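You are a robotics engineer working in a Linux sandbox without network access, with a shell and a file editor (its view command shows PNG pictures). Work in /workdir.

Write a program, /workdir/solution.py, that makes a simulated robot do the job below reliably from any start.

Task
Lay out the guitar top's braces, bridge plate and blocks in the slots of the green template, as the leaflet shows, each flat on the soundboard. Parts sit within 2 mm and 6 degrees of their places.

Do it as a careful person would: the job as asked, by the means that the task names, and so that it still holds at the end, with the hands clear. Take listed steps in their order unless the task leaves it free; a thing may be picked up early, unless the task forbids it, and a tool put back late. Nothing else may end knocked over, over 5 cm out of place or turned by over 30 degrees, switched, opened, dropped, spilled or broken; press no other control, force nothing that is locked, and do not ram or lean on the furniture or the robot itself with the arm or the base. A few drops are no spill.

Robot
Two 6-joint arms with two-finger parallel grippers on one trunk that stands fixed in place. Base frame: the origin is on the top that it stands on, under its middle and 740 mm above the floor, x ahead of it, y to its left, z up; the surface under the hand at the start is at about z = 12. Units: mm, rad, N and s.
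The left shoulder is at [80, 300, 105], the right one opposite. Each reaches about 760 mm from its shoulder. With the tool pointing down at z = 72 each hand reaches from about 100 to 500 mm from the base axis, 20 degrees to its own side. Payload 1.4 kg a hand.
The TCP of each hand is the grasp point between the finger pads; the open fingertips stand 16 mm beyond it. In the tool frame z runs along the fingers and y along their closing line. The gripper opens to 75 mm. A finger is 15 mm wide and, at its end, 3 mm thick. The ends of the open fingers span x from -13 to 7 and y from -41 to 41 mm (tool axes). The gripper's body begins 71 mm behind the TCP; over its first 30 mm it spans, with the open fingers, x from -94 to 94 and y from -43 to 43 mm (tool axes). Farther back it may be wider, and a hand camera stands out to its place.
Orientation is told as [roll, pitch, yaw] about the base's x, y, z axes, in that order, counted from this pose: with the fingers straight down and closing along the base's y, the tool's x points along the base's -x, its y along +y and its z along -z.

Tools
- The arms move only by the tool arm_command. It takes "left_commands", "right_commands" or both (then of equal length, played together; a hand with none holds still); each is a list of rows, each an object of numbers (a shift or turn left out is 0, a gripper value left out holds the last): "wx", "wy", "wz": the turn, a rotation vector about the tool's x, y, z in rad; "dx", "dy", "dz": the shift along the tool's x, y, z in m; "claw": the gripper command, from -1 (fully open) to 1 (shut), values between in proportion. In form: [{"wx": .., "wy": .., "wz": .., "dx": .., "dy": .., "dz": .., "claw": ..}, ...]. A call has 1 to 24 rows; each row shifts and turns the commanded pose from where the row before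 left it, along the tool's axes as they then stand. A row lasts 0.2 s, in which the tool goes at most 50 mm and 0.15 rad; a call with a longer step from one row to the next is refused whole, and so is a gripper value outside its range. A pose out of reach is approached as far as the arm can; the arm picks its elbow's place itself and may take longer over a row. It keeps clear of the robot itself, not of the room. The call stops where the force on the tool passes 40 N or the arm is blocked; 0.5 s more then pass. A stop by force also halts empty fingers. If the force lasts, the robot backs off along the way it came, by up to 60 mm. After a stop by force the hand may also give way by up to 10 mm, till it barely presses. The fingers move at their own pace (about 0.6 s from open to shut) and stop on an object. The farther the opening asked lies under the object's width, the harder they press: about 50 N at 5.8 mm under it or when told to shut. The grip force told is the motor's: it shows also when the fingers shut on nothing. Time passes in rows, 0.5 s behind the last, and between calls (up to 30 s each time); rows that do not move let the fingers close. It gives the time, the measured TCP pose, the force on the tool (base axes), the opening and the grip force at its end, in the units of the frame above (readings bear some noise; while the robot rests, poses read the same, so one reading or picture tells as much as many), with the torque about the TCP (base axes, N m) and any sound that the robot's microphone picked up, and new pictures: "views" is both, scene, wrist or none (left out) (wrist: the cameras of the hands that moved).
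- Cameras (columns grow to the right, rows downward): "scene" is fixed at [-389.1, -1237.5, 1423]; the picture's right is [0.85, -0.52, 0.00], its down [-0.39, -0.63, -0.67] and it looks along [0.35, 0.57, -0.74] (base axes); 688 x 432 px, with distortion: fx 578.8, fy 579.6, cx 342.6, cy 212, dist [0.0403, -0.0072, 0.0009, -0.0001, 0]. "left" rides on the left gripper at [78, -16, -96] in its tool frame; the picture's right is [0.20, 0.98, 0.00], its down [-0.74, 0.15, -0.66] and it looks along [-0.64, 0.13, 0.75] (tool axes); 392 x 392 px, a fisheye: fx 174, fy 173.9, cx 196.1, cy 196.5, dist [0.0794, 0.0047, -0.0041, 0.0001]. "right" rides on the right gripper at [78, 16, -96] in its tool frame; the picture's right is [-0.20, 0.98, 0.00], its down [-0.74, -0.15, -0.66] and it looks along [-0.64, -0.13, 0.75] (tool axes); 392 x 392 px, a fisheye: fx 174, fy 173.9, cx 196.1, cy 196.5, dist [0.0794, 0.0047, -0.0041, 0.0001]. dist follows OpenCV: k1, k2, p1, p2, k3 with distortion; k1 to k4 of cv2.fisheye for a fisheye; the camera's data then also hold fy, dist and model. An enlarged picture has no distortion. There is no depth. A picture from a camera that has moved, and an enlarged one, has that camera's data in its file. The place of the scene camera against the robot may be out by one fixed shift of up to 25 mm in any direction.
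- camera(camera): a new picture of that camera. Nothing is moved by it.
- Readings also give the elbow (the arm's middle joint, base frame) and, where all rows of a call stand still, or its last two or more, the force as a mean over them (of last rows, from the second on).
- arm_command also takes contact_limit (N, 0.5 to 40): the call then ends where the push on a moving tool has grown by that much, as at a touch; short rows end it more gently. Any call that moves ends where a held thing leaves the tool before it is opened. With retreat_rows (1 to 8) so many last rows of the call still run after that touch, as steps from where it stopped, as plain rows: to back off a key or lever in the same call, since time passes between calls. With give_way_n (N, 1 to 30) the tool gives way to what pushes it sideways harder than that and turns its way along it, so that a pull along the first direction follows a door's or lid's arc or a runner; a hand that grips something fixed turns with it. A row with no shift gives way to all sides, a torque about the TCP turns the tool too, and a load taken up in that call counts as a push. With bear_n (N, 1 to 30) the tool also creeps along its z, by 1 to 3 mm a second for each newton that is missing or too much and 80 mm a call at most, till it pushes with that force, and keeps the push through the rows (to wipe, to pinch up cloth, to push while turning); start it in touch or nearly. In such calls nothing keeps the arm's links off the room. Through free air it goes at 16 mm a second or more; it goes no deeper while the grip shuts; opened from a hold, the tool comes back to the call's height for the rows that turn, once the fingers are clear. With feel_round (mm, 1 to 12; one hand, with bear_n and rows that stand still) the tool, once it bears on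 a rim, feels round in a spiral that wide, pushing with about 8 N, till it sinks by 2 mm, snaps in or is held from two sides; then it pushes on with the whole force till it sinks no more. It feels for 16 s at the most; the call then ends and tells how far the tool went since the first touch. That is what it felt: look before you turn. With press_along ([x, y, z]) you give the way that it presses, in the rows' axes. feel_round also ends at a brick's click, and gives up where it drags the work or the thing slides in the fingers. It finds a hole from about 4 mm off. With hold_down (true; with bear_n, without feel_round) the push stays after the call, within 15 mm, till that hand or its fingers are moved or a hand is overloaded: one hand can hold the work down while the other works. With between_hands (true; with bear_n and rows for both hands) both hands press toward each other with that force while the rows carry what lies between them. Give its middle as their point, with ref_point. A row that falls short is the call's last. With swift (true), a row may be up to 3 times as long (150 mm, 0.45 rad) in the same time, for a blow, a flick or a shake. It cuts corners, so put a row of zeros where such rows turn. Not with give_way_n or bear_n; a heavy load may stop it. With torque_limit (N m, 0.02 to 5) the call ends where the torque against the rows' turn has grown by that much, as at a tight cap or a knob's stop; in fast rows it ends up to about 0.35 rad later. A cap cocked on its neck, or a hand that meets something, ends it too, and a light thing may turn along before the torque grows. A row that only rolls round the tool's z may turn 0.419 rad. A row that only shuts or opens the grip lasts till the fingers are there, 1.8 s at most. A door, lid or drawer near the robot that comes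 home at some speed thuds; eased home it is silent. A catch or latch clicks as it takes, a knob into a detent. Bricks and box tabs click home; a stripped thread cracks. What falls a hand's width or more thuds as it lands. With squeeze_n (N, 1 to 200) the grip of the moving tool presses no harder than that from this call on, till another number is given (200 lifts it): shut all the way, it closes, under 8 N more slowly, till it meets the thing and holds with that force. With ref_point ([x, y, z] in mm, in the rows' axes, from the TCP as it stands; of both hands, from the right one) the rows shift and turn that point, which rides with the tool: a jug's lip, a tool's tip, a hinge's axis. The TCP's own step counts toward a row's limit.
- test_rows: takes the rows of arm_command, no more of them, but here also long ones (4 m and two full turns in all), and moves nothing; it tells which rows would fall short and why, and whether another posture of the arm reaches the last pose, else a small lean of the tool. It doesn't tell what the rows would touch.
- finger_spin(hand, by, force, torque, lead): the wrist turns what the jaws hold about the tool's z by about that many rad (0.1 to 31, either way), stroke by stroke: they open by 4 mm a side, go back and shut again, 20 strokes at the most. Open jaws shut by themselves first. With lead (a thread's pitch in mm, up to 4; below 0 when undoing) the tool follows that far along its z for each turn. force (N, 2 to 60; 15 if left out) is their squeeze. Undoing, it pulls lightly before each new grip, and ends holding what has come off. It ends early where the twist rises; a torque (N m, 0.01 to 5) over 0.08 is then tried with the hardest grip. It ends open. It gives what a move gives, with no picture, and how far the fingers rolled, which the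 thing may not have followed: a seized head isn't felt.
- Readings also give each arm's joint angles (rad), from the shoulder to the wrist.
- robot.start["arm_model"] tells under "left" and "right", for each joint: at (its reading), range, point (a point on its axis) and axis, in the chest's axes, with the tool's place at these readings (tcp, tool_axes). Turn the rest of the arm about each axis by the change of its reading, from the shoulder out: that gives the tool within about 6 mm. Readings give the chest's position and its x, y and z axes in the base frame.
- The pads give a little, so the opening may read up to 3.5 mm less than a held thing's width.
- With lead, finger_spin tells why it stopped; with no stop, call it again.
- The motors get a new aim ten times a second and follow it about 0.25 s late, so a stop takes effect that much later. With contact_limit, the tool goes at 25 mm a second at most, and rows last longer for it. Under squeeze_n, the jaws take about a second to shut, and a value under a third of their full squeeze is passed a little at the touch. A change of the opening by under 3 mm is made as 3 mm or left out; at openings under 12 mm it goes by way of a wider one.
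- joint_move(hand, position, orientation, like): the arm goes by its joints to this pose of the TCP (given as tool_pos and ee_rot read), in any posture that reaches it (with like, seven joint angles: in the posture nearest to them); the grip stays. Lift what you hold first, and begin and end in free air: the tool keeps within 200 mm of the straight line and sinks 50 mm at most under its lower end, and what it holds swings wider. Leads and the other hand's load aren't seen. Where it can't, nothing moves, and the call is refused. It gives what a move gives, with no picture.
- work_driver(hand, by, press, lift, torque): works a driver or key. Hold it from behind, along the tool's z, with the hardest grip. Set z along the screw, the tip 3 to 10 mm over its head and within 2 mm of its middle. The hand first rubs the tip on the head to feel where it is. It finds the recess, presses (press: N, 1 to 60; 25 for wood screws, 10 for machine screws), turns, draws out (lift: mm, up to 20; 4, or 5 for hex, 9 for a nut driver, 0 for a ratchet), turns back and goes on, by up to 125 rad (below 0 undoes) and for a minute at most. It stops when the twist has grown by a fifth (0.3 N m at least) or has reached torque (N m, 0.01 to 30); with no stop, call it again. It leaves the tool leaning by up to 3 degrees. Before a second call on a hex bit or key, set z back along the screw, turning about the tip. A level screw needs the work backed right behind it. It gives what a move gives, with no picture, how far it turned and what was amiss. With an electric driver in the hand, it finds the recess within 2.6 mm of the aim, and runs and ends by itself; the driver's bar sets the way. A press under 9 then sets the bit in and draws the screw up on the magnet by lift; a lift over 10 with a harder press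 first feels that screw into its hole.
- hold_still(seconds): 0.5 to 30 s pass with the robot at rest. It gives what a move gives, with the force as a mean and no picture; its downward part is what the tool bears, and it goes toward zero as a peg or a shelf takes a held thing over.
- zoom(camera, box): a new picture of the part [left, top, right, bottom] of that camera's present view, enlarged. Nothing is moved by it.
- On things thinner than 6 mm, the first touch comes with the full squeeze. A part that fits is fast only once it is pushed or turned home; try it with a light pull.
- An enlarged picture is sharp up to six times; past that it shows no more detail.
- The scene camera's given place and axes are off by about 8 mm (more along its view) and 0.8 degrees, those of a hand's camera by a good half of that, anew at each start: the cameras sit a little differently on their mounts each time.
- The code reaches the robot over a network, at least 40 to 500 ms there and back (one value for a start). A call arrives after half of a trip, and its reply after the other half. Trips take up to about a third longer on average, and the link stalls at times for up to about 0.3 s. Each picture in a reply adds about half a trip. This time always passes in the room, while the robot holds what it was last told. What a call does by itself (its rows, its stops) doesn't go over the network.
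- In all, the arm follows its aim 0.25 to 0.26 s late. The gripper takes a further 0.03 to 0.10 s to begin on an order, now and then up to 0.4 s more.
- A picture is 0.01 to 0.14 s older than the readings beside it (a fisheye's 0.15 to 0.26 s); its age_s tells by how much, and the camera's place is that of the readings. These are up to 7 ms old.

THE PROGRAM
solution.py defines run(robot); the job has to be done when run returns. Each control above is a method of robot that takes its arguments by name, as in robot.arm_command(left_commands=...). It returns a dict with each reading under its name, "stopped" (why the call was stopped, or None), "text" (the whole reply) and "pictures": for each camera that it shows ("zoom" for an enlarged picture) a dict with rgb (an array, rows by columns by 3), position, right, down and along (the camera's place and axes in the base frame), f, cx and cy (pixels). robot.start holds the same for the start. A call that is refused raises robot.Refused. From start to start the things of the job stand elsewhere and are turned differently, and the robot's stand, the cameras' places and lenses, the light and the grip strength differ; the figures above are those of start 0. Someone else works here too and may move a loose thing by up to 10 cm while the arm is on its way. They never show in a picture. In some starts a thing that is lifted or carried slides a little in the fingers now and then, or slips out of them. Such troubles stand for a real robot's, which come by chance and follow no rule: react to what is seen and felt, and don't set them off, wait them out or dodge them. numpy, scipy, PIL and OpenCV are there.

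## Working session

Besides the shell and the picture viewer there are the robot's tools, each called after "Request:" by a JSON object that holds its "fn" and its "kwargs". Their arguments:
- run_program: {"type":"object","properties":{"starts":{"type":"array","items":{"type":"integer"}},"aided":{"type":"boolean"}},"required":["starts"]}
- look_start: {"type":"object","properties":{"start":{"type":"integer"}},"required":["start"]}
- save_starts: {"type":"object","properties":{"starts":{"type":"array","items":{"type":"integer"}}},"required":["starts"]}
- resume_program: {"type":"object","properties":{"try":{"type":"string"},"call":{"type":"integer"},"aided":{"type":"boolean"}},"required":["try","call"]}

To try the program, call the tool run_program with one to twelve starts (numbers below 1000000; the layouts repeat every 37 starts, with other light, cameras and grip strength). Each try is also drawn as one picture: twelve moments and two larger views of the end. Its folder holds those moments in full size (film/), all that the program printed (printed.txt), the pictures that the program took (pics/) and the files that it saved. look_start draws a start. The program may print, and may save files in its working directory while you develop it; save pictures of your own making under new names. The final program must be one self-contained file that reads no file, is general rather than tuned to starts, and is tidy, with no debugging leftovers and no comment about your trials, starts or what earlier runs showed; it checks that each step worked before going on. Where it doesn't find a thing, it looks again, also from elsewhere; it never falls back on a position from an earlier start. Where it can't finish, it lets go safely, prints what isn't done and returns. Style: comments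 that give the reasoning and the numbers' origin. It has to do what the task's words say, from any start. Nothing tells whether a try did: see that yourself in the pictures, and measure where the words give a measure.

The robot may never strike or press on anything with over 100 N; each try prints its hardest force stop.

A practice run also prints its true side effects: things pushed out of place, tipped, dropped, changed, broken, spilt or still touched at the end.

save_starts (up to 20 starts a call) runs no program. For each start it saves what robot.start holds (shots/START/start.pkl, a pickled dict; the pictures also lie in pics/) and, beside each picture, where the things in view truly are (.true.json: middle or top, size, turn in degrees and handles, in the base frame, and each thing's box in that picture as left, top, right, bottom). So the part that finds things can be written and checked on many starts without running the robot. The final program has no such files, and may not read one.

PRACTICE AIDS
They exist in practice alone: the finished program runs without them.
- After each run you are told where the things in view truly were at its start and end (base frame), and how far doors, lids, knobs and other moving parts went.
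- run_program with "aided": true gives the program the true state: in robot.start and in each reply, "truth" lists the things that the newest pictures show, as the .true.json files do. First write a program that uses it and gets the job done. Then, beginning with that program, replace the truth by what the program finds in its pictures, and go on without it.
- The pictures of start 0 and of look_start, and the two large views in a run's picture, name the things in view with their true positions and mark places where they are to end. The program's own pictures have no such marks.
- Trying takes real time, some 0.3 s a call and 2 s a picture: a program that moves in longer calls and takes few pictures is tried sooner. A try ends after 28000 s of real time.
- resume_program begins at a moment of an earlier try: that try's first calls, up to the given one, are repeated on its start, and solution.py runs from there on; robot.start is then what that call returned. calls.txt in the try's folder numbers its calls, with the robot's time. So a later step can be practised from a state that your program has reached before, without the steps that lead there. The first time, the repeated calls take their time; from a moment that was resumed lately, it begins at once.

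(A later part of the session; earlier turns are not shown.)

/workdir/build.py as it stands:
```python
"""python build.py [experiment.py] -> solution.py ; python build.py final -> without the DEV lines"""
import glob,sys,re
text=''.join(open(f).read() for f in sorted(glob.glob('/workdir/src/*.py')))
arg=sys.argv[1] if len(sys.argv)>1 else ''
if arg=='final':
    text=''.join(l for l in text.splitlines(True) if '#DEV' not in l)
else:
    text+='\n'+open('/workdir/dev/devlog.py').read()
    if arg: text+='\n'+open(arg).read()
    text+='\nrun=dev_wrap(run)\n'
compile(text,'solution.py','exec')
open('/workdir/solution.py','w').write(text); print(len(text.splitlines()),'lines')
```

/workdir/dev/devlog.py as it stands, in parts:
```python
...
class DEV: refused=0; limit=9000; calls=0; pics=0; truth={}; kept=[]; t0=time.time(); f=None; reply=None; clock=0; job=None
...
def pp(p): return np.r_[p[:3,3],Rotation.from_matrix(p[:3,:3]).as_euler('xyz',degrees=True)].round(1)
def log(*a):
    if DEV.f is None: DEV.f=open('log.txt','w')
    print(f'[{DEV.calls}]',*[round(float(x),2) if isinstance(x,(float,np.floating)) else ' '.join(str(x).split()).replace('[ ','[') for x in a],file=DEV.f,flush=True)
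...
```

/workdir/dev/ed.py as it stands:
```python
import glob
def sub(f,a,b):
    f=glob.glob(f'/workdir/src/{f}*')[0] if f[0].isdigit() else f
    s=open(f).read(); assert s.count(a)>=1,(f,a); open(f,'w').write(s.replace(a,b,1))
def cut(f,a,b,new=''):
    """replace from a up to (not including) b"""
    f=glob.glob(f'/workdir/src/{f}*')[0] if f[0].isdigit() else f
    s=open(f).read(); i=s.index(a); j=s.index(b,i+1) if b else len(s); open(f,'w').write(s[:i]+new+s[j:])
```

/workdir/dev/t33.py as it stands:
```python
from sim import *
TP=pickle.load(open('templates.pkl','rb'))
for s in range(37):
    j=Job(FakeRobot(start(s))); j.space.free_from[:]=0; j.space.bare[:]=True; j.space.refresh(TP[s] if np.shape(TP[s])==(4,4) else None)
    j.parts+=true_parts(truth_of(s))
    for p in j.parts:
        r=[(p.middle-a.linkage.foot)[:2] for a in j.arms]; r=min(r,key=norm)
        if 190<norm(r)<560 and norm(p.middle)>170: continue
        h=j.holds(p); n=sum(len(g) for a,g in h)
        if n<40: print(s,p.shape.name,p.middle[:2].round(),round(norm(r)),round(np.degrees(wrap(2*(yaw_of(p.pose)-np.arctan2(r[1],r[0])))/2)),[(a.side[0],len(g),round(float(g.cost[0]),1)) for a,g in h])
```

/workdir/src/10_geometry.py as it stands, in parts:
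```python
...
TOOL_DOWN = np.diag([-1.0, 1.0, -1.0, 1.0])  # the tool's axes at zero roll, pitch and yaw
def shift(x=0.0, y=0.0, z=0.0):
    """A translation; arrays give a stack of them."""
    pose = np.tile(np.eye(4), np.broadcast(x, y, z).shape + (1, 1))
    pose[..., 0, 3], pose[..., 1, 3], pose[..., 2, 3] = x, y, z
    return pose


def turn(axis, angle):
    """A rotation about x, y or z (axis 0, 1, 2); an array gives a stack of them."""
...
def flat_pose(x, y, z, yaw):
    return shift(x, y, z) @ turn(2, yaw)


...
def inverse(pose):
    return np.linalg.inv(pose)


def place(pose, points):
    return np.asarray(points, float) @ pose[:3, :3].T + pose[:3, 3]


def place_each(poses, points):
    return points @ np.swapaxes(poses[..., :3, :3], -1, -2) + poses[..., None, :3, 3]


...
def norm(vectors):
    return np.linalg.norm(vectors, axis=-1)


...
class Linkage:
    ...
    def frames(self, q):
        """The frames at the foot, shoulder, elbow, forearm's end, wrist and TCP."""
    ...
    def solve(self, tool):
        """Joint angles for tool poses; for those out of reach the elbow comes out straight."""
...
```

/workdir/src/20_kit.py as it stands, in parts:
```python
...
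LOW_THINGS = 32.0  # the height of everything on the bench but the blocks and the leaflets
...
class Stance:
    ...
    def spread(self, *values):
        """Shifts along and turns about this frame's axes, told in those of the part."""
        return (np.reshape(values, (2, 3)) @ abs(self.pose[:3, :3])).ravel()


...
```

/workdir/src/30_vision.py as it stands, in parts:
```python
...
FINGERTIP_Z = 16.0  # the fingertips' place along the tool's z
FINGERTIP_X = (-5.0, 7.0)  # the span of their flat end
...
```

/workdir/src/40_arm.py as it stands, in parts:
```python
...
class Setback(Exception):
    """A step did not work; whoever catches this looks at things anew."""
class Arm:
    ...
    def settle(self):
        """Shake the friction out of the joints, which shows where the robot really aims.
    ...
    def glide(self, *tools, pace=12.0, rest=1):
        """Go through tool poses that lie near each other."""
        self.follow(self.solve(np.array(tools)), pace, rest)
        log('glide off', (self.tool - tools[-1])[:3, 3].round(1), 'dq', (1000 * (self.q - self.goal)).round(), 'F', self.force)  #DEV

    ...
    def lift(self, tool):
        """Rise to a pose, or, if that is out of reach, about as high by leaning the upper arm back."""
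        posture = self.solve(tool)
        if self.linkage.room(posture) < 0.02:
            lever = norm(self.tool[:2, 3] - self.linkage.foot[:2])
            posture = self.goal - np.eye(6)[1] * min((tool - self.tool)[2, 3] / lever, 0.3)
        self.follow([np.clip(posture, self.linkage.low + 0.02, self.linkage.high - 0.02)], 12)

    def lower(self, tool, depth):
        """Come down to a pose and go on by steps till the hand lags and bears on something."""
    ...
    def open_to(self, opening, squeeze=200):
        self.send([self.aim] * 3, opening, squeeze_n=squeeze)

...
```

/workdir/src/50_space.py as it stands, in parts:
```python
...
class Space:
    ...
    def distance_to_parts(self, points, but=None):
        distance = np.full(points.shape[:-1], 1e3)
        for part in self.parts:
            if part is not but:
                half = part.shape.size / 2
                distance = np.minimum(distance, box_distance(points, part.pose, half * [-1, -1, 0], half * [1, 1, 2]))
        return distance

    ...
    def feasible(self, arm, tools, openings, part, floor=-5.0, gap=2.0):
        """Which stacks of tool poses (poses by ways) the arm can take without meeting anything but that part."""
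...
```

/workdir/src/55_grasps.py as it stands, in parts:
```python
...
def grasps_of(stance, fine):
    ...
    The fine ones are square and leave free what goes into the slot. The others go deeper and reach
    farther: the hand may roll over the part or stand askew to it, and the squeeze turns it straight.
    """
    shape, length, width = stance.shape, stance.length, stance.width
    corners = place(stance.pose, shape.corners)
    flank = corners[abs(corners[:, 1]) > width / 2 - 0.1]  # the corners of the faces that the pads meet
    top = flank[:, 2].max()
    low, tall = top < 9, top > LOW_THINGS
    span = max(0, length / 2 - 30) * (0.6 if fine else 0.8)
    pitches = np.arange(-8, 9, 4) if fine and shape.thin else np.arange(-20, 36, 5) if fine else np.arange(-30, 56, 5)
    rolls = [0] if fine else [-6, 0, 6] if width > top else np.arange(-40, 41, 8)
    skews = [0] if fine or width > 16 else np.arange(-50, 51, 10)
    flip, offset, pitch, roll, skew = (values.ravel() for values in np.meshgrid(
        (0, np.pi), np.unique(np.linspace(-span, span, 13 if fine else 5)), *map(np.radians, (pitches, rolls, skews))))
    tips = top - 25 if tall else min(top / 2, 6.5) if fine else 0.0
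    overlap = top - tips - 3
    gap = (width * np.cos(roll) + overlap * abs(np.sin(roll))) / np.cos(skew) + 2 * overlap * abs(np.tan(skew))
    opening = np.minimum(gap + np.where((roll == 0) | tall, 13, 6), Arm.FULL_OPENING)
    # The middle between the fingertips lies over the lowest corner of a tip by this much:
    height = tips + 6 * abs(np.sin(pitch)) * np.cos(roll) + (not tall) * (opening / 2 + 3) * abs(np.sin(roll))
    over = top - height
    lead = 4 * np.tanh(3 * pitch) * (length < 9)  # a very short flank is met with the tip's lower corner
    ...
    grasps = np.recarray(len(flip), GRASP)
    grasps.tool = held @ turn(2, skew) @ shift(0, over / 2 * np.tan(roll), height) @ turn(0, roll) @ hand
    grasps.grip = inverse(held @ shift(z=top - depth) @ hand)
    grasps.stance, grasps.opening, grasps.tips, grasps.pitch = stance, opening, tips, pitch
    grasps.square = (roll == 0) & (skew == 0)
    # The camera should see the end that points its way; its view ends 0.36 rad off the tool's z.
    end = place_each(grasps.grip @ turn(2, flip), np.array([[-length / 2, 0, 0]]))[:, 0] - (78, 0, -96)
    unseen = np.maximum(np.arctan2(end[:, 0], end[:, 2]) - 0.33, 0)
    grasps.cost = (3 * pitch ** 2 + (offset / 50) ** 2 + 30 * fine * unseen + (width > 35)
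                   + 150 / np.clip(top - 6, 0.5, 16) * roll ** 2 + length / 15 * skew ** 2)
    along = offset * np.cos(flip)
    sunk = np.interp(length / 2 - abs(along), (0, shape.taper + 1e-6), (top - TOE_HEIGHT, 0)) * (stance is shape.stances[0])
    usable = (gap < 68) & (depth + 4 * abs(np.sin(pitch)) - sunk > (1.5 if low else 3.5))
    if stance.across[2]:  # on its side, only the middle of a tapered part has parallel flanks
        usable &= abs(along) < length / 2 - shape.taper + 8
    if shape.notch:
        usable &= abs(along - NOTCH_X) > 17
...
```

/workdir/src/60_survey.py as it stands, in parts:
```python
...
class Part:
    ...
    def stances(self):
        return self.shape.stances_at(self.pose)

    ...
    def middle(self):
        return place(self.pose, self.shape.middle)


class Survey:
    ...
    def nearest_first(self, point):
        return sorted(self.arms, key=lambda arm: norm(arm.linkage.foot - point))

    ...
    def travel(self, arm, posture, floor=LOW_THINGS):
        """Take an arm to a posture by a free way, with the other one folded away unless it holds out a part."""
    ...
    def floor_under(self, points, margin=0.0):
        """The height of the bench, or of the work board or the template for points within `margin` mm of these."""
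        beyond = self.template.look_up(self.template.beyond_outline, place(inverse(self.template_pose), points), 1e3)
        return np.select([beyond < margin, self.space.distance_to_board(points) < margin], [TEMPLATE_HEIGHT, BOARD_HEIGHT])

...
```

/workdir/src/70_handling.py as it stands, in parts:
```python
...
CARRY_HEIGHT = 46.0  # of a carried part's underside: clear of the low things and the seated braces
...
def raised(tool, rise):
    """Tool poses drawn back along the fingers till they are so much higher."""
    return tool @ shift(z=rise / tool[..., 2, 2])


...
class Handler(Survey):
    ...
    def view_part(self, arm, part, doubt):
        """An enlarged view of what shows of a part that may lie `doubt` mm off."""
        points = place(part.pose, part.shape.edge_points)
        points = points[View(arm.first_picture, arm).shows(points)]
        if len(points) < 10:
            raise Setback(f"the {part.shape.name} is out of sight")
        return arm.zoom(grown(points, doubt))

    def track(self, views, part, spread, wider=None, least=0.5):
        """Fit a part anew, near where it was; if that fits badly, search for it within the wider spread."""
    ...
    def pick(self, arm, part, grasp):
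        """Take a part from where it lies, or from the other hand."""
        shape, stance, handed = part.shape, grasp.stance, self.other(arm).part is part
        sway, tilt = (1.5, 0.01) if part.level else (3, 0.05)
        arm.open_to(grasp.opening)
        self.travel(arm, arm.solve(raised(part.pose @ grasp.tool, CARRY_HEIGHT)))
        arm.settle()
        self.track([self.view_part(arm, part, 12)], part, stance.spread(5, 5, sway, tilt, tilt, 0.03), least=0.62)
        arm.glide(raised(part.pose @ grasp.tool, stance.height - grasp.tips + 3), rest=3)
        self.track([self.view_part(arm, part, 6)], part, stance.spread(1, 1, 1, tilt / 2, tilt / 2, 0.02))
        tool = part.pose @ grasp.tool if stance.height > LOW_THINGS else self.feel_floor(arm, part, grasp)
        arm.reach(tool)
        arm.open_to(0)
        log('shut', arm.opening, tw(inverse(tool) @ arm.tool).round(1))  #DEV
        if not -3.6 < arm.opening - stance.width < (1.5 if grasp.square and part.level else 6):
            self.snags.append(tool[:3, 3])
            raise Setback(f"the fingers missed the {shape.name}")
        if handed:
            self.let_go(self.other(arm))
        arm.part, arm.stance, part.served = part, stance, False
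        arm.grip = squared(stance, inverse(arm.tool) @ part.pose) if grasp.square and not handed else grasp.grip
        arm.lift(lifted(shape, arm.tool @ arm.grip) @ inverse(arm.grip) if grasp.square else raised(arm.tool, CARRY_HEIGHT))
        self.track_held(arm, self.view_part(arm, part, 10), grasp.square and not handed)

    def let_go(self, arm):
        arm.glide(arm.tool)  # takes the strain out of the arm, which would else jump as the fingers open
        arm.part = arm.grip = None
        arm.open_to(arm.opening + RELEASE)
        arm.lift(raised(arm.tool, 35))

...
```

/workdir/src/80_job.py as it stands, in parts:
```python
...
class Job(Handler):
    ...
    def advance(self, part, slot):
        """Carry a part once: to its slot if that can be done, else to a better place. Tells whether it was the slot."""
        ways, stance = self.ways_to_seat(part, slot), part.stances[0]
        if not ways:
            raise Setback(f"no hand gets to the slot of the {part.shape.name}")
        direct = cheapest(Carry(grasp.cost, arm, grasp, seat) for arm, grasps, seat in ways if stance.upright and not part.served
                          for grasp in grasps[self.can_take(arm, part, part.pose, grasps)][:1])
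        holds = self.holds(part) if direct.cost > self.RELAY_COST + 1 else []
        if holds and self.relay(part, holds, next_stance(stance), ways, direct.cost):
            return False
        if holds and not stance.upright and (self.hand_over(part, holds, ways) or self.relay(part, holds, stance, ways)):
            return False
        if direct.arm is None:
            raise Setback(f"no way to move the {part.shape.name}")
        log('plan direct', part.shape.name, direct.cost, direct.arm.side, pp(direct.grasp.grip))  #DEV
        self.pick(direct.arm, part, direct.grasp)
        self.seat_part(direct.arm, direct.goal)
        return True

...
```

```bash
cd /workdir; PYTHONPATH=dev python - <<'EOF'
from ed import *
sub('55','''    span = max(0, length / 2 - 30) * (0.6 if fine else 0.8)
''','''    shared = min(np.ptp(flank[flank[:, 1] * side > 0, 0]) for side in (-1, 1))  # the length of the shorter face
    span = max(0, 0.6 * (length / 2 - 30) if fine else min(shared / 2 - 8, length / 4 + 20))
''')
sub('55','np.arange(-50, 51, 10)','np.arange(-20, 21, 10)')
sub('55','13 if fine else 5','13 if fine else 7')
sub('55','(offset / 50) ** 2 +','(offset / min(length / 2, 50)) ** 2 +')
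sub('70','''        if not -3.6 < arm.opening - stance.width < (1.5 if grasp.square and part.level else 6):''',
'''        # A part that is held askew reads wider; on the template that may as well be a pinched wall of a slot.
        straight = grasp.square and part.level or self.floor_under(part.corners).any()
        if not -3.6 < arm.opening - stance.width < (1.5 if straight else 6):''')
sub('70','''    def let_go(self, arm):''','''    def strokes(self, arm, part):
        """Pairs of tool poses, best first: the shut fingers laid over a part's nearer end, and pulled toward the arm."""
        outward = flat_pose(*part.middle[:2], part.lowest, np.arctan2(*(part.middle - arm.linkage.foot)[1::-1]))
        x, y, _ = place(inverse(outward) @ part.pose, part.shape.edge_points).T
        side = -np.sign(x @ y)
        edge = max(side * y) - 6  # only the low end is covered, so that the pull does not topple the part
        beyond, pull, lean = (values.ravel() for values in np.mgrid[8:-50:-3, 60:10:-15, 0.5:1.06:0.05])
        hand = turn(1, -lean) @ turn(2, side * np.pi / 2) @ TOOL_DOWN @ shift(-FINGERTIP_X[1], 0, -FINGERTIP_Z)
        starts = outward @ shift(max(x[side * y > edge]) + beyond, side * edge, 4) @ hand
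        pulls = outward @ shift(-pull) @ inverse(outward)
        good = self.space.feasible(arm, [starts, shift(z=12) @ starts, pulls @ starts], 0 * pull, part, gap=4)
        good &= self.space.distance_to_parts(place_each(pulls @ part.pose, part.shape.outline), part).min(1) > 8
        good &= beyond > 4 - np.ptp(x[side * y > edge])
        return np.stack([starts, pulls @ starts], 1)[good]

    def draw_nearer(self, part):
        """Drag a low part that no grasp reaches: with shut fingers a hand can lean, and so reach, farther."""
        arm, stance = self.nearest_first(part.middle)[0], part.stances[0]
        strokes = inverse(part.pose) @ self.strokes(arm, part)
        if len(strokes) == 0 or stance.height > LOW_THINGS or part.served or norm(part.middle - arm.linkage.foot) < 550:
            raise Setback(f"no way to move the {part.shape.name}")
        start, end = strokes[0]
        log('plan draw', part.shape.name, len(strokes), pp(part.pose @ start), pp(part.pose @ end))  #DEV
        arm.open_to(0)
        self.travel(arm, arm.solve(raised(shift(z=12) @ part.pose @ start, CARRY_HEIGHT - 12)))
        arm.settle()
        self.track([self.view_part(arm, part, 12)], part, stance.spread(5, 5, 1.5, 0.01, 0.01, 0.03), least=0.62)
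        arm.glide(shift(z=12) @ part.pose @ start, rest=3)
        self.track([self.view_part(arm, part, 6)], part, stance.spread(1, 1, 1, 0.005, 0.005, 0.02))
        touched = arm.lower(shift(z=7) @ part.pose @ start, 14)
        log('draw touch', touched, (arm.tool - part.pose @ start)[:3, 3])  #DEV
        pull = shift(*(part.pose @ (end - start))[:3, 3])
        pressed = arm.frames(arm.goal)[-1]
        arm.glide(*np.linspace(pressed, pull @ pressed, 7)[1:], pace=4)
        part.pose = pull @ part.pose
        arm.lift(shift(z=CARRY_HEIGHT) @ arm.tool)
        self.track([self.view_part(arm, part, 30)], part, stance.spread(5, 5, 1.5, 0.01, 0.01, 0.1), stance.spread(12, 12, 1.5, 0.01, 0.01, 0.6), 0.7)

    def let_go(self, arm):''')
sub('80','''            raise Setback(f"no way to move the {part.shape.name}")
''','''            self.draw_nearer(part)
            return False
''')
EOF
sed -n 1,70p src/10_geometry.py | grep -n -A8 "^def shift\|^def flat_pose"; cd dev; cat >> t33.py <<'EOF'
        if n<40:
            for a,g in h: print('    best',pp(g[0].tool),g[0].square,g[0].stance.width)
            st=j.strokes(j.nearest_first(p.middle)[0],p); print('    strokes',len(st),len(st) and (pp(inverse(p.pose)@st[0][0]),round(np.degrees(np.arccos(-st[0][0][2,2]))),norm((st[0][0]-st[0][1])[:3,3]).round()))
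EOF
time python t33.py
```

```text
23:def shift(x=0.0, y=0.0, z=0.0):
24-    """A translation; arrays give a stack of them."""
25-    pose = np.tile(np.eye(4), np.broadcast(x, y, z).shape + (1, 1))
26-    pose[..., 0, 3], pose[..., 1, 3], pose[..., 2, 3] = x, y, z
27-    return pose
28-
29-
30-def turn(axis, angle):
31-    """A rotation about x, y or z (axis 0, 1, 2); an array gives a stack of them."""
--
40:def flat_pose(x, y, z, yaw):
41-    return shift(x, y, z) @ turn(2, yaw)
42-
43-
44-def frame(axes, origin):
45-    """The pose whose axes are nearest to the given columns."""
46-    u, _, v = np.linalg.svd(axes)
47-    pose = shift(*origin)
48-    pose[:3, :3] = u @ v
14 short tone bar [ 135. -341.] 86 -67 [('r', 26, 1.1)]
    best [ -24.    -0.2   18.3 -171.5  -19.8  -12.9] False 7.0
    strokes 0 0
23 long finger brace [ 617. -694.] 682 -77 []
    strokes 55 (array([ -30.5,    1.6,   15.1, -134.2,    0. ,  -13.3]), 46, np.float64(60.0))
26 long finger brace [  51. -121.] 179 8 [('l', 19, 3.8), ('l', 4, 1.2), ('r', 9, 1.0)]
    best [   7.2    5.8   20.4 -160.7   33.5  170.9] False 7.0
    best [   0.     2.5   16.7 -180.   -15.   -90. ] True 58.0
    best [   0.    1.   16. -180.    0.  -90.] True 58.0
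    strokes 0 0
27 long finger brace [ 508. -817.] 684 8 [('r', 5, 3.0)]
    best [  31.7    0.6   17.7 -168.8   44.4   17.9] False 7.0
    strokes 236 (array([ -7.8,   9.7,  14.6, 131.3,  -0. , -98.1]), 49, np.float64(60.0))
36 long finger brace [ 351. -894.] 661 -43 [('r', 31, 3.6)]
    best [-15.9  -4.5  19.5 159.5  38.2 177. ] False 7.0
    strokes 114 (array([ -26.9,    6.9,   16.7, -142.8,    0. ,  -46.9]), 37, np.float64(60.0))
36 bridge plate [ 419. -797.] 613 -36 [('r', 1, 1.6)]
    best [ 29.5  -0.   16.8 180.   40.   -0. ] True 34.0
    strokes 20 (array([  51.9,  -21.2,   18. , -151.4,    0. ,  125.9]), 29, np.float64(15.0))
real	0m37.916s
user	0m37.781s
sys	0m0.268s
```

```bash
cd /workdir; PYTHONPATH=dev python - <<'EOF'
from ed import *
sub('70','stance.height > LOW_THINGS or part.served or','stance.height > LOW_THINGS or')
EOF
python build.py; cd dev; cat sim.py | head -70
```

```text
2419 lines
from lib import *
def old_job(run,k=0):
    d=glob.glob(f'/workdir/runs/{run}')[0]
    cps=sorted(int(os.path.basename(c)[:-4]) for c in glob.glob(d+'/cp/*.pkl'))
    o=load_checkpoint(f'{d}/cp/{cps[k]}.pkl',FakeRobot(None))[0]
    if hasattr(o,'spilt'): return o
    j=Job(FakeRobot(rstart(run)))
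    for a,b in zip(j.arms,o.arms):
        for n in 'zero stand mount finger_mount q aim goal opening'.split(): setattr(a,n,getattr(b,n))
    j.calibration=o.calibration; j.calibration.arms=j.arms; j.space.free_from=o.space.free_from; j.space.bare=o.bare; j.seen_from=o.seen_from
    j.space.refresh(j.template_pose)
    for p in o.parts: j.adopt(j.arms[0],Part(p.shape,p.pose))
    return j
def send(s,aims,opening=None,**k):
    s.q=s.aim=s.goal=np.array(s.goal)
    if opening is not None: s.opening=opening
    if s.part is not None: s.part.pose=s.tool@s.grip
Arm.send=send
def lower(s,tool,depth): s.glide(shift(z=-min(7,depth/2))@tool); return True
Arm.lower=lower
Job.track=lambda *a,**k:None; Job.view_part=lambda *a:None; Job.is_free=lambda *a:True; Job.is_home=lambda *a:True
Job.feel_floor=lambda s,arm,part,g: part.pose@g.tool
Job.sight_seat=lambda s,arm,seat:s.template_pose@seat
_pick=Job.pick
def pick(s,arm,part,g):
    arm.open_to=lambda o: send(arm,None,o or g.stance.width-1); _pick(s,arm,part,g)
Job.pick=pick
import lib
EV=[]
def mylog(*a):
    if a[0]=='plan relay': EV.append(f'r{a[4][0]}{a[3]:.0f}'+('' if a[5] else '*')+('L' if a[8]>35 else ''))
    if a[0]=='plan direct': EV.append(f'd{a[3][0]}{a[2]:.1f}')
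    if a[0]=='plan handover': EV.append(f'h{a[2]}')
lib.log=mylog
def play(j,slot,n=5):
    for _ in range(n):
        p=j.loose(slot)
        if p is None: EV.append('none'); break
        try:
            if j.advance(p,slot): p.pose=j.nearest_seat(p,slot); p.slot=slot; break
        except Setback as e:
            EV.append(f'<{e}>'); j.free_hands()
            if 'no hand' in str(e) or 'no way' in str(e): break
    else: EV.append('FAIL')
    r=''.join(EV); EV.clear(); return r
if __name__=='__main__':
    for d in sorted(glob.glob(f'/workdir/runs/{sys.argv[1]}')):
        run=d.split('/')[-1]; j=old_job(run); t=time.time()
        print(run,' '.join(f'{i}:'+play(j,s) for i,s in enumerate(SLOTS)),round(time.time()-t),flush=True)
```

```bash
cd /workdir/dev; timeout 500 python sim.py '030_start2[27]'; timeout 200 python sim.py '028_start23'
```

```text
030_start22 0:rl3dr0.0 1:rr4dr0.0 2:dr0.3 3:rr5*dr0.2 4:dr0.8 5:dr0.9 6:dr0.0 7:rr4*dr0.0 8:dr0.0 9:dr0.1 10:dr0.0 11:rl4*dr0.1 12:dr0.2 14
030_start27 0:rl5*dr0.0 1:rr3dr0.0 2:rl4*dr0.2 3:rr4dr0.4 4:dr0.4 5:dr0.9 6:rr5*dr0.1 7:dr0.5 8:rr5*dr0.0 9:dr0.0 10:dr0.0 11:rl3dr0.0 12:dr0.0 22
```

```bash
cd /workdir; PYTHONPATH=dev python - <<'EOF'
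from ed import *
sub('55','+ 30 * fine * unseen + (width > 35)','+ 30 * fine * unseen + (width > 35) + ~grasps.square')
EOF
python build.py; cd dev; timeout 500 python sim.py '030_start*'; ls ../runs | grep -E "start(23|36|14|1)$"
```

```text
2419 lines
030_start22 0:rl3dr0.0 1:rr4dr0.0 2:dr0.3 3:rr6*dr0.2 4:dr0.8 5:dr0.9 6:dr0.0 7:rr4Ldr0.0 8:dr0.0 9:dr0.1 10:dr0.0 11:rl4*dr0.1 12:dr0.2 16
030_start24 0:rr5dr0.0 1:rr4dr0.0 2:dr0.7 3:dr0.2 4:dr0.4 5:dr0.9 6:dr0.0 7:dr0.5 8:dr0.0 9:dr0.0 10:dr0.0 11:dl0.6 12:rl5Ldr0.6 13
030_start27 0:rl5*dr0.0 1:rr3dr0.0 2:rl4dr0.2 3:rr4dr0.4 4:dr0.4 5:dr0.9 6:rr5*dr0.1 7:dr0.5 8:rr6*dr0.0 9:dr0.0 10:dr0.0 11:rl3dr0.0 12:dr0.0 26
030_start33 0:rl3dl0.1 1:rr3dr0.0 2:dr0.2 3:rr5*dr0.2 4:dr0.2 5:dr0.7 6:dr0.8 7:rl5dr1.1 8:dr0.0 9:dr0.0 10:dl0.4 11:dl0.1 12:dr0.6 18
002_start1
008_start1
008_start36
011_start1
012_start36
013_start36
014_start36
027_start1
027_start23
028_start14
```

Request:
{"fn": "run_program", "kwargs": {"starts": [23,27,36,26,28,29,30,31,34,35]}}

```text
start 23: the program ran to its end; ended at 2972 s after 1302 calls; force stops 0; side effects: none; picture: runs/033_start23/film.png
truly, at the start (base frame, mm): lower cross brace middle [300.0, -97.0, 8.0], turned 178.0 degrees; upper cross brace middle [286.0, -618.0, 8.0], turned 1.0 degrees; transverse bar middle [122.0, 54.0, 8.0], turned 105.0 degrees; flat brace middle [292.0, -56.0, 3.0], turned 3.0 degrees; long tone bar middle [86.0, -680.0, 7.0], turned 18.0 degrees; short tone bar middle [276.0, -816.0, 7.0], turned 33.0 degrees; long finger brace middle [144.0, -188.0, 6.0], turned -94.0 degrees; short finger brace middle [480.0, -43.0, 6.0], turned 75.0 degrees; long finger brace middle [617.0, -694.0, 6.0], turned -112.0 degrees; short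 finger brace middle [592.0, -564.0, 6.0], turned 6.0 degrees; bridge plate middle [419.0, -697.0, 10.0], turned 0.0 degrees; neck block middle [271.0, 46.0, 29.0], turned 63.0 degrees; end block middle [496.0, 50.0, 33.0], turned -47.0 degrees; pickup cover middle [429.0, 240.0, 12.0], turned -95.0 degrees; maple spacer middle [359.0, 285.0, 5.0], turned -93.0 degrees; pole piece middle [299.0, 295.0, 19.0], turned -90.0 degrees
truly, at the end (base frame, mm): lower cross brace middle [382.0, -358.0, 23.0], turned -45.0 degrees; upper cross brace middle [325.0, -359.0, 23.0], turned -135.0 degrees; transverse bar middle [353.0, -216.0, 23.0], turned 0.0 degrees; flat brace middle [354.0, -193.0, 18.0], turned 0.0 degrees; long tone bar middle [341.0, -456.0, 22.0], turned -160.0 degrees; short tone bar middle [385.0, -482.0, 22.0], turned -160.0 degrees; long finger brace middle [440.0, -362.0, 21.0], turned -135.0 degrees; short finger brace middle [241.0, -401.0, 21.0], turned 135.0 degrees; long finger brace middle [617.0, -694.0, 6.0], turned -112.0 degrees; short finger brace middle [467.0, -401.0, 21.0], turned 45.0 degrees; bridge plate middle [354.0, -389.0, 17.0], turned -90.0 degrees; neck block middle [354.0, -168.0, 44.0], turned -90.0 degrees; end block middle [354.0, -538.0, 48.0], turned -91.0 degrees; bar magnet middle [247.0, 430.0, 5.0], turned -86.0 degrees; pickup base plate middle [254.0, 595.0, 18.0], turned -90.0 degrees; pole piece middle [254.0, 295.0, 19.0], turned -90.0 degrees
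Not in their slots: long finger brace.

start 27: the program ran to its end; ended at 2742 s after 1433 calls; force stops 0; side effects: none; picture: runs/033_start27/film.png
truly, at the start (base frame, mm): lower cross brace middle [524.0, 36.0, 8.0], turned -95.0 degrees; upper cross brace middle [91.0, -755.0, 8.0], turned -70.0 degrees; transverse bar middle [110.0, 125.0, 8.0], turned -163.0 degrees; flat brace middle [242.0, -76.0, 3.0], turned 8.0 degrees; long tone bar middle [364.0, -859.0, 7.0], turned 10.0 degrees; short tone bar middle [247.0, -614.0, 7.0], turned 175.0 degrees; long finger brace middle [180.0, -120.0, 6.0], turned 179.0 degrees; short finger brace middle [287.0, -4.0, 8.0], turned 52.0 degrees; long finger brace middle [508.0, -817.0, 6.0], turned 139.0 degrees; short finger brace middle [159.0, -428.0, 6.0], turned 23.0 degrees; bridge plate middle [419.0, -697.0, 10.0], turned 0.0 degrees; neck block middle [412.0, 110.0, 29.0], turned -104.0 degrees; end block middle [389.0, -63.0, 33.0], turned -33.0 degrees; pickup cover middle [429.0, 240.0, 12.0], turned -95.0 degrees; maple spacer middle [359.0, 285.0, 5.0], turned -93.0 degrees; pole piece middle [299.0, 295.0, 19.0], turned -90.0 degrees
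truly, at the end (base frame, mm): lower cross brace middle [382.0, -358.0, 23.0], turned -45.0 degrees; upper cross brace middle [326.0, -358.0, 23.0], turned -135.0 degrees; transverse bar middle [353.0, -216.0, 23.0], turned -180.0 degrees; flat brace middle [244.0, -104.0, 3.0], turned 1.0 degrees; long tone bar middle [342.0, -455.0, 22.0], turned -160.0 degrees; short tone bar middle [384.0, -482.0, 22.0], turned -160.0 degrees; long finger brace middle [267.0, -362.0, 21.0], turned 135.0 degrees; short finger brace middle [241.0, -401.0, 21.0], turned -45.0 degrees; long finger brace middle [440.0, -363.0, 21.0], turned -135.0 degrees; short finger brace middle [467.0, -401.0, 21.0], turned -135.0 degrees; bridge plate middle [354.0, -389.0, 17.0], turned -90.0 degrees; neck block middle [354.0, -167.0, 44.0], turned 90.0 degrees; end block middle [354.0, -538.0, 48.0], turned -90.0 degrees; pole piece middle [254.0, 295.0, 19.0], turned -90.0 degrees; pole piece middle [254.0, 255.0, 19.0], turned -90.0 degrees; pole piece middle [299.0, 295.0, 19.0], turned -90.0 degrees
Not in their slots: flat brace.

start 36: the program ran to its end; ended at 1801 s after 978 calls; force stops 0; side effects: none; picture: runs/033_start36/film.png
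truly, at the start (base frame, mm): lower cross brace middle [370.0, -172.0, 8.0], turned -12.0 degrees; upper cross brace middle [345.0, -707.0, 8.0], turned -1.0 degrees; transverse bar middle [126.0, -144.0, 8.0], turned -77.0 degrees; flat brace middle [281.0, -106.0, 11.0], turned -5.0 degrees; long tone bar middle [301.0, -743.0, 7.0], turned -5.0 degrees; short tone bar middle [87.0, -640.0, 7.0], turned 121.0 degrees; long finger brace middle [428.0, -28.0, 6.0], turned 76.0 degrees; short finger brace middle [362.0, -17.0, 6.0], turned 141.0 degrees; long finger brace middle [351.0, -894.0, 6.0], turned -107.0 degrees; short finger brace middle [164.0, -612.0, 6.0], turned -3.0 degrees; bridge plate middle [419.0, -797.0, 10.0], turned 0.0 degrees; neck block middle [608.0, -162.0, 29.0], turned 172.0 degrees; end block middle [479.0, -35.0, 33.0], turned 27.0 degrees; maple spacer middle [359.0, 185.0, 5.0], turned -93.0 degrees; pole piece middle [299.0, 195.0, 19.0], turned -90.0 degrees; leaflet middle [588.0, 330.0, 133.0], turned -90.0 degrees
truly, at the end (base frame, mm): lower cross brace middle [382.0, -458.0, 23.0], turned -45.0 degrees; upper cross brace middle [325.0, -459.0, 23.0], turned -135.0 degrees; transverse bar middle [353.0, -316.0, 23.0], turned 180.0 degrees; flat brace middle [353.0, -293.0, 18.0], turned 0.0 degrees; long tone bar middle [342.0, -555.0, 22.0], turned 20.0 degrees; short tone bar middle [384.0, -582.0, 22.0], turned -160.0 degrees; long finger brace middle [440.0, -462.0, 21.0], turned 45.0 degrees; short finger brace middle [242.0, -501.0, 21.0], turned 135.0 degrees; long finger brace middle [268.0, -462.0, 21.0], turned -45.0 degrees; short finger brace middle [467.0, -501.0, 21.0], turned 45.0 degrees; bridge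 plate middle [354.0, -489.0, 17.0], turned -90.0 degrees; neck block middle [354.0, -267.0, 44.0], turned 90.0 degrees; end block middle [354.0, -637.0, 48.0], turned -90.0 degrees; bar magnet middle [247.0, 330.0, 5.0], turned -86.0 degrees
All parts sit in their slots.

start 26: the program ran to its end; ended at 1906 s after 1009 calls; force stops 0; side effects: none; picture: runs/033_start26/film.png
truly, at the start (base frame, mm): lower cross brace middle [352.0, -20.0, 8.0], turned 6.0 degrees; upper cross brace middle [338.0, -488.0, 8.0], turned -2.0 degrees; transverse bar middle [314.0, 44.0, 8.0], turned 0.0 degrees; flat brace middle [250.0, 120.0, 3.0], turned -2.0 degrees; long tone bar middle [197.0, -602.0, 7.0], turned 148.0 degrees; short tone bar middle [388.0, -755.0, 7.0], turned -167.0 degrees; long finger brace middle [51.0, -121.0, 6.0], turned -79.0 degrees; short finger brace middle [124.0, 77.0, 6.0], turned 180.0 degrees; long finger brace middle [173.0, -381.0, 6.0], turned -118.0 degrees; short finger brace middle [480.0, -672.0, 6.0], turned -89.0 degrees; bridge plate middle [419.0, -597.0, 10.0], turned 0.0 degrees; neck block middle [499.0, 75.0, 29.0], turned -7.0 degrees; end block middle [385.0, 186.0, 33.0], turned -20.0 degrees; pickup cover middle [429.0, 340.0, 12.0], turned -95.0 degrees; maple spacer middle [359.0, 285.0, 5.0], turned -87.0 degrees; pole piece middle [299.0, 315.0, 19.0], turned -90.0 degrees
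truly, at the end (base frame, mm): lower cross brace middle [382.0, -258.0, 23.0], turned -45.0 degrees; upper cross brace middle [325.0, -259.0, 23.0], turned -135.0 degrees; transverse bar middle [353.0, -116.0, 23.0], turned 0.0 degrees; flat brace middle [353.0, -93.0, 18.0], turned 180.0 degrees; long tone bar middle [341.0, -355.0, 22.0], turned -160.0 degrees; short tone bar middle [383.0, -382.0, 22.0], turned 20.0 degrees; long finger brace middle [267.0, -262.0, 21.0], turned 135.0 degrees; short finger brace middle [241.0, -302.0, 21.0], turned -45.0 degrees; long finger brace middle [440.0, -262.0, 21.0], turned -135.0 degrees; short finger brace middle [467.0, -301.0, 21.0], turned 45.0 degrees; bridge plate middle [354.0, -289.0, 17.0], turned -90.0 degrees; neck block middle [354.0, -67.0, 44.0], turned 90.0 degrees; end block middle [354.0, -439.0, 48.0], turned -90.0 degrees; bar magnet middle [247.0, 530.0, 5.0], turned -86.0 degrees; pickup base plate middle [254.0, 695.0, 18.0], turned -90.0 degrees; maple spacer middle [359.0, 385.0, 5.0], turned -93.0 degrees
All parts sit in their slots.

start 28: the program ran to its end; ended at 2118 s after 1106 calls; force stops 0; side effects: none; picture: runs/033_start28/film.png
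truly, at the start (base frame, mm): lower cross brace middle [421.0, 8.0, 8.0], turned -15.0 degrees; upper cross brace middle [349.0, -500.0, 8.0], turned 0.0 degrees; transverse bar middle [387.0, 162.0, 8.0], turned -89.0 degrees; flat brace middle [278.0, 104.0, 8.0], turned 9.0 degrees; long tone bar middle [295.0, -474.0, 7.0], turned -179.0 degrees; short tone bar middle [107.0, -506.0, 7.0], turned 86.0 degrees; long finger brace middle [444.0, 81.0, 6.0], turned -26.0 degrees; short finger brace middle [89.0, -24.0, 6.0], turned -74.0 degrees; long finger brace middle [647.0, -535.0, 6.0], turned -143.0 degrees; short finger brace middle [474.0, -563.0, 6.0], turned -60.0 degrees; bridge plate middle [419.0, -597.0, 10.0], turned 0.0 degrees; neck block middle [613.0, 24.0, 29.0], turned -122.0 degrees; end block middle [316.0, 165.0, 33.0], turned -45.0 degrees; pickup cover middle [429.0, 340.0, 12.0], turned -95.0 degrees; maple spacer middle [359.0, 285.0, 5.0], turned -87.0 degrees; pole piece middle [299.0, 315.0, 19.0], turned -90.0 degrees
truly, at the end (base frame, mm): lower cross brace middle [382.0, -258.0, 23.0], turned -45.0 degrees; upper cross brace middle [326.0, -258.0, 23.0], turned -135.0 degrees; transverse bar middle [355.0, -116.0, 23.0], turned 180.0 degrees; flat brace middle [353.0, -93.0, 18.0], turned 0.0 degrees; long tone bar middle [341.0, -355.0, 22.0], turned -160.0 degrees; short tone bar middle [384.0, -382.0, 22.0], turned -160.0 degrees; long finger brace middle [440.0, -263.0, 21.0], turned -135.0 degrees; short finger brace middle [467.0, -302.0, 21.0], turned 45.0 degrees; bridge plate middle [354.0, -289.0, 17.0], turned -90.0 degrees; neck block middle [354.0, -67.0, 44.0], turned -90.0 degrees; end block middle [354.0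, -439.0, 48.0], turned -90.0 degrees; pole piece middle [254.0, 395.0, 19.0], turned -90.0 degrees; bar magnet middle [247.0, 530.0, 5.0], turned -86.0 degrees; pole piece middle [254.0, 355.0, 19.0], turned -90.0 degrees; pole piece middle [299.0, 395.0, 19.0], turned -90.0 degrees; pole piece middle [254.0, 315.0, 19.0], turned -90.0 degrees
All parts sit in their slots.

start 29: the program ran to its end; ended at 2289 s after 1063 calls; force stops 0; side effects: none; picture: runs/033_start29/film.png
truly, at the start (base frame, mm): lower cross brace middle [320.0, -7.0, 8.0], turned 15.0 degrees; upper cross brace middle [463.0, -513.0, 8.0], turned 1.0 degrees; transverse bar middle [318.0, 218.0, 8.0], turned -171.0 degrees; flat brace middle [250.0, 72.0, 7.0], turned 5.0 degrees; long tone bar middle [281.0, -605.0, 7.0], turned -18.0 degrees; short tone bar middle [175.0, -444.0, 7.0], turned -84.0 degrees; long finger brace middle [346.0, 152.0, 6.0], turned -160.0 degrees; short finger brace middle [500.0, 51.0, 6.0], turned 158.0 degrees; long finger brace middle [368.0, -715.0, 6.0], turned -129.0 degrees; short finger brace middle [151.0, -579.0, 6.0], turned -49.0 degrees; bridge plate middle [419.0, -597.0, 10.0], turned 0.0 degrees; neck block middle [489.0, 149.0, 29.0], turned -120.0 degrees; end block middle [406.0, 112.0, 33.0], turned 7.0 degrees; pickup cover middle [429.0, 340.0, 12.0], turned -95.0 degrees; maple spacer middle [359.0, 285.0, 5.0], turned -87.0 degrees; pole piece middle [299.0, 315.0, 19.0], turned -90.0 degrees
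truly, at the end (base frame, mm): lower cross brace middle [382.0, -258.0, 23.0], turned -45.0 degrees; upper cross brace middle [325.0, -258.0, 23.0], turned -135.0 degrees; transverse bar middle [355.0, -116.0, 23.0], turned 180.0 degrees; flat brace middle [353.0, -93.0, 18.0], turned 180.0 degrees; long tone bar middle [341.0, -355.0, 22.0], turned 20.0 degrees; short tone bar middle [383.0, -382.0, 22.0], turned 20.0 degrees; long finger brace middle [441.0, -262.0, 21.0], turned -135.0 degrees; short finger brace middle [466.0, -302.0, 21.0], turned -135.0 degrees; long finger brace middle [267.0, -262.0, 21.0], turned -45.0 degrees; short finger brace middle [241.0, -302.0, 21.0], turned -45.0 degrees; bridge plate middle [355.0, -289.0, 17.0], turned -90.0 degrees; neck block middle [354.0, -67.0, 44.0], turned -89.0 degrees; end block middle [354.0, -438.0, 48.0], turned -90.0 degrees; bar magnet middle [247.0, 530.0, 5.0], turned -86.0 degrees; maple spacer middle [359.0, 385.0, 5.0], turned -93.0 degrees; pickup cover middle [429.0, 340.0, 12.0], turned -95.0 degrees
All parts sit in their slots.

start 30: the program ran to its end; ended at 1884 s after 989 calls; force stops 0; side effects: none; picture: runs/033_start30/film.png
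truly, at the start (base frame, mm): lower cross brace middle [450.0, 4.0, 8.0], turned -4.0 degrees; upper cross brace middle [181.0, -492.0, 8.0], turned 3.0 degrees; transverse bar middle [182.0, 187.0, 8.0], turned 25.0 degrees; flat brace middle [277.0, 104.0, 8.0], turned -13.0 degrees; long tone bar middle [145.0, -614.0, 7.0], turned 117.0 degrees; short tone bar middle [277.0, -661.0, 7.0], turned -43.0 degrees; long finger brace middle [156.0, -75.0, 6.0], turned 127.0 degrees; short finger brace middle [534.0, 94.0, 6.0], turned 88.0 degrees; long finger brace middle [482.0, -621.0, 6.0], turned -44.0 degrees; short finger brace middle [360.0, -556.0, 6.0], turned -9.0 degrees; bridge plate middle [419.0, -597.0, 10.0], turned 0.0 degrees; neck block middle [232.0, 44.0, 29.0], turned -113.0 degrees; end block middle [427.0, 115.0, 33.0], turned -40.0 degrees; pickup cover middle [429.0, 340.0, 12.0], turned -95.0 degrees; maple spacer middle [359.0, 285.0, 5.0], turned -87.0 degrees; pole piece middle [299.0, 315.0, 19.0], turned -90.0 degrees
truly, at the end (base frame, mm): lower cross brace middle [382.0, -259.0, 23.0], turned -45.0 degrees; upper cross brace middle [325.0, -259.0, 23.0], turned -135.0 degrees; transverse bar middle [355.0, -116.0, 23.0], turned 0.0 degrees; flat brace middle [353.0, -93.0, 18.0], turned 180.0 degrees; long tone bar middle [342.0, -355.0, 22.0], turned -160.0 degrees; short tone bar middle [383.0, -382.0, 22.0], turned 20.0 degrees; long finger brace middle [441.0, -262.0, 21.0], turned 45.0 degrees; short finger brace middle [241.0, -301.0, 21.0], turned -45.0 degrees; long finger brace middle [268.0, -263.0, 21.0], turned -45.0 degrees; short finger brace middle [466.0, -302.0, 21.0], turned 46.0 degrees; bridge plate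 middle [354.0, -289.0, 17.0], turned -90.0 degrees; neck block middle [354.0, -66.0, 44.0], turned 90.0 degrees; end block middle [354.0, -438.0, 48.0], turned -90.0 degrees; pole piece middle [254.0, 315.0, 19.0], turned -90.0 degrees; pole piece middle [299.0, 355.0, 19.0], turned -90.0 degrees; pole piece middle [254.0, 275.0, 19.0], turned -90.0 degrees
All parts sit in their slots.

start 31: the program ran to its end; ended at 5052 s after 2447 calls; force stops 0; side effects: none; picture: runs/033_start31/film.png
truly, at the start (base frame, mm): lower cross brace middle [428.0, 189.0, 8.0], turned -1.0 degrees; upper cross brace middle [350.0, -314.0, 8.0], turned 2.0 degrees; transverse bar middle [322.0, 250.0, 8.0], turned 0.0 degrees; flat brace middle [279.0, 290.0, 11.0], turned 0.0 degrees; long tone bar middle [239.0, -531.0, 7.0], turned 168.0 degrees; short tone bar middle [210.0, -389.0, 7.0], turned 32.0 degrees; long finger brace middle [123.0, 180.0, 6.0], turned -94.0 degrees; short finger brace middle [407.0, 289.0, 6.0], turned -179.0 degrees; long finger brace middle [310.0, -388.0, 6.0], turned 112.0 degrees; short finger brace middle [468.0, -426.0, 6.0], turned 53.0 degrees; bridge plate middle [419.0, -397.0, 10.0], turned 0.0 degrees; neck block middle [83.0, 66.0, 29.0], turned -88.0 degrees; end block middle [358.0, 346.0, 33.0], turned -40.0 degrees; maple spacer middle [359.0, 485.0, 5.0], turned -87.0 degrees; pole piece middle [299.0, 475.0, 19.0], turned -90.0 degrees; pole piece middle [254.0, 475.0, 19.0], turned -90.0 degrees
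truly, at the end (base frame, mm): lower cross brace middle [383.0, -59.0, 23.0], turned -45.0 degrees; upper cross brace middle [326.0, -58.0, 23.0], turned -135.0 degrees; transverse bar middle [355.0, 84.0, 23.0], turned 0.0 degrees; flat brace middle [353.0, 107.0, 18.0], turned 0.0 degrees; long tone bar middle [341.0, -155.0, 22.0], turned -160.0 degrees; short tone bar middle [383.0, -182.0, 22.0], turned -160.0 degrees; long finger brace middle [268.0, -63.0, 21.0], turned -45.0 degrees; long finger brace middle [440.0, -63.0, 21.0], turned -135.0 degrees; short finger brace middle [466.0, -101.0, 21.0], turned 45.0 degrees; bridge plate middle [354.0, -89.0, 17.0], turned -90.0 degrees; bar magnet middle [247.0, 730.0, 5.0], turned -86.0 degrees; pickup cover middle [429.0, 540.0, 12.0], turned -95.0 degrees
Not in their slots: short finger brace, end block.

start 34: the program ran to its end; ended at 3908 s after 1764 calls; force stops 5, the hardest at 46 N; side effects: pickup leaflet was pushed out of place; picture: runs/033_start34/film.png
truly, at the start (base frame, mm): lower cross brace middle [344.0, 6.0, 8.0], turned -3.0 degrees; upper cross brace middle [226.0, -494.0, 8.0], turned -177.0 degrees; transverse bar middle [307.0, 44.0, 8.0], turned 1.0 degrees; flat brace middle [219.0, 91.0, 10.0], turned 3.0 degrees; long tone bar middle [305.0, -536.0, 7.0], turned -7.0 degrees; short tone bar middle [188.0, -745.0, 7.0], turned -18.0 degrees; long finger brace middle [239.0, 206.0, 6.0], turned -144.0 degrees; short finger brace middle [482.0, 219.0, 6.0], turned 37.0 degrees; long finger brace middle [260.0, -605.0, 6.0], turned -79.0 degrees; short finger brace middle [379.0, -687.0, 6.0], turned 89.0 degrees; bridge plate middle [424.0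, -597.0, 10.0], turned 0.0 degrees; neck block middle [633.0, 14.0, 29.0], turned 92.0 degrees; end block middle [383.0, 104.0, 33.0], turned -12.0 degrees; pickup cover middle [429.0, 340.0, 12.0], turned -95.0 degrees; maple spacer middle [359.0, 285.0, 5.0], turned -87.0 degrees; pole piece middle [299.0, 315.0, 19.0], turned -90.0 degrees
truly, at the end (base frame, mm): lower cross brace middle [382.0, -258.0, 23.0], turned -45.0 degrees; upper cross brace middle [325.0, -259.0, 23.0], turned -135.0 degrees; transverse bar middle [354.0, -116.0, 23.0], turned 0.0 degrees; flat brace middle [354.0, -93.0, 18.0], turned 180.0 degrees; long tone bar middle [341.0, -355.0, 22.0], turned 20.0 degrees; short tone bar middle [384.0, -382.0, 22.0], turned -160.0 degrees; long finger brace middle [268.0, -263.0, 21.0], turned 135.0 degrees; short finger brace middle [241.0, -301.0, 21.0], turned 135.0 degrees; long finger brace middle [440.0, -262.0, 21.0], turned 45.0 degrees; short finger brace middle [466.0, -302.0, 21.0], turned -135.0 degrees; bridge plate middle [354.0, -289.0, 17.0], turned -90.0 degrees; neck block middle [354.0, -68.0, 44.0], turned 90.0 degrees; end block middle [354.0, -438.0, 48.0], turned -90.0 degrees; pole piece middle [254.0, 395.0, 19.0], turned -90.0 degrees; pole piece middle [254.0, 355.0, 19.0], turned -90.0 degrees; bar magnet middle [247.0, 530.0, 5.0], turned -86.0 degrees
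All parts sit in their slots.

start 35: the program ran to its end; ended at 1871 s after 967 calls; force stops 0; side effects: none; picture: runs/033_start35/film.png
truly, at the start (base frame, mm): lower cross brace middle [297.0, 341.0, 8.0], turned -6.0 degrees; upper cross brace middle [334.0, -146.0, 8.0], turned -3.0 degrees; transverse bar middle [273.0, 390.0, 8.0], turned 3.0 degrees; flat brace middle [298.0, 487.0, 3.0], turned -7.0 degrees; long tone bar middle [243.0, -338.0, 7.0], turned 173.0 degrees; short tone bar middle [-7.0, -156.0, 7.0], turned -132.0 degrees; long finger brace middle [174.0, 501.0, 6.0], turned -6.0 degrees; short finger brace middle [45.0, 490.0, 6.0], turned -104.0 degrees; long finger brace middle [552.0, -179.0, 6.0], turned 145.0 degrees; short finger brace middle [151.0, -215.0, 6.0], turned -40.0 degrees; bridge plate middle [369.0, -247.0, 10.0], turned 0.0 degrees; neck block middle [363.0, 562.0, 29.0], turned -127.0 degrees; end block middle [446.0, 405.0, 33.0], turned 9.0 degrees; leaflet middle [573.0, 130.0, 133.0], turned -91.0 degrees; maple spacer middle [309.0, 635.0, 5.0], turned -87.0 degrees; pole piece middle [249.0, 625.0, 19.0], turned -90.0 degrees
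truly, at the end (base frame, mm): lower cross brace middle [332.0, 92.0, 23.0], turned -45.0 degrees; upper cross brace middle [275.0, 91.0, 23.0], turned -135.0 degrees; transverse bar middle [303.0, 234.0, 23.0], turned 0.0 degrees; flat brace middle [303.0, 257.0, 18.0], turned 0.0 degrees; long tone bar middle [293.0, -5.0, 22.0], turned -160.0 degrees; short tone bar middle [334.0, -32.0, 22.0], turned -160.0 degrees; long finger brace middle [218.0, 88.0, 21.0], turned -45.0 degrees; short finger brace middle [191.0, 48.0, 21.0], turned 136.0 degrees; long finger brace middle [391.0, 88.0, 21.0], turned -135.0 degrees; short finger brace middle [417.0, 48.0, 21.0], turned 45.0 degrees; bridge plate middle [304.0, 61.0, 17.0], turned -90.0 degrees; neck block middle [304.0, 282.0, 44.0], turned 90.0 degrees; end block middle [304.0, -87.0, 48.0], turned -90.0 degrees; pole piece middle [204.0, 625.0, 19.0], turned -90.0 degrees; pole piece middle [249.0, 625.0, 19.0], turned -90.0 degrees; pole piece middle [204.0, 665.0, 19.0], turned -90.0 degrees
All parts sit in their slots.
```

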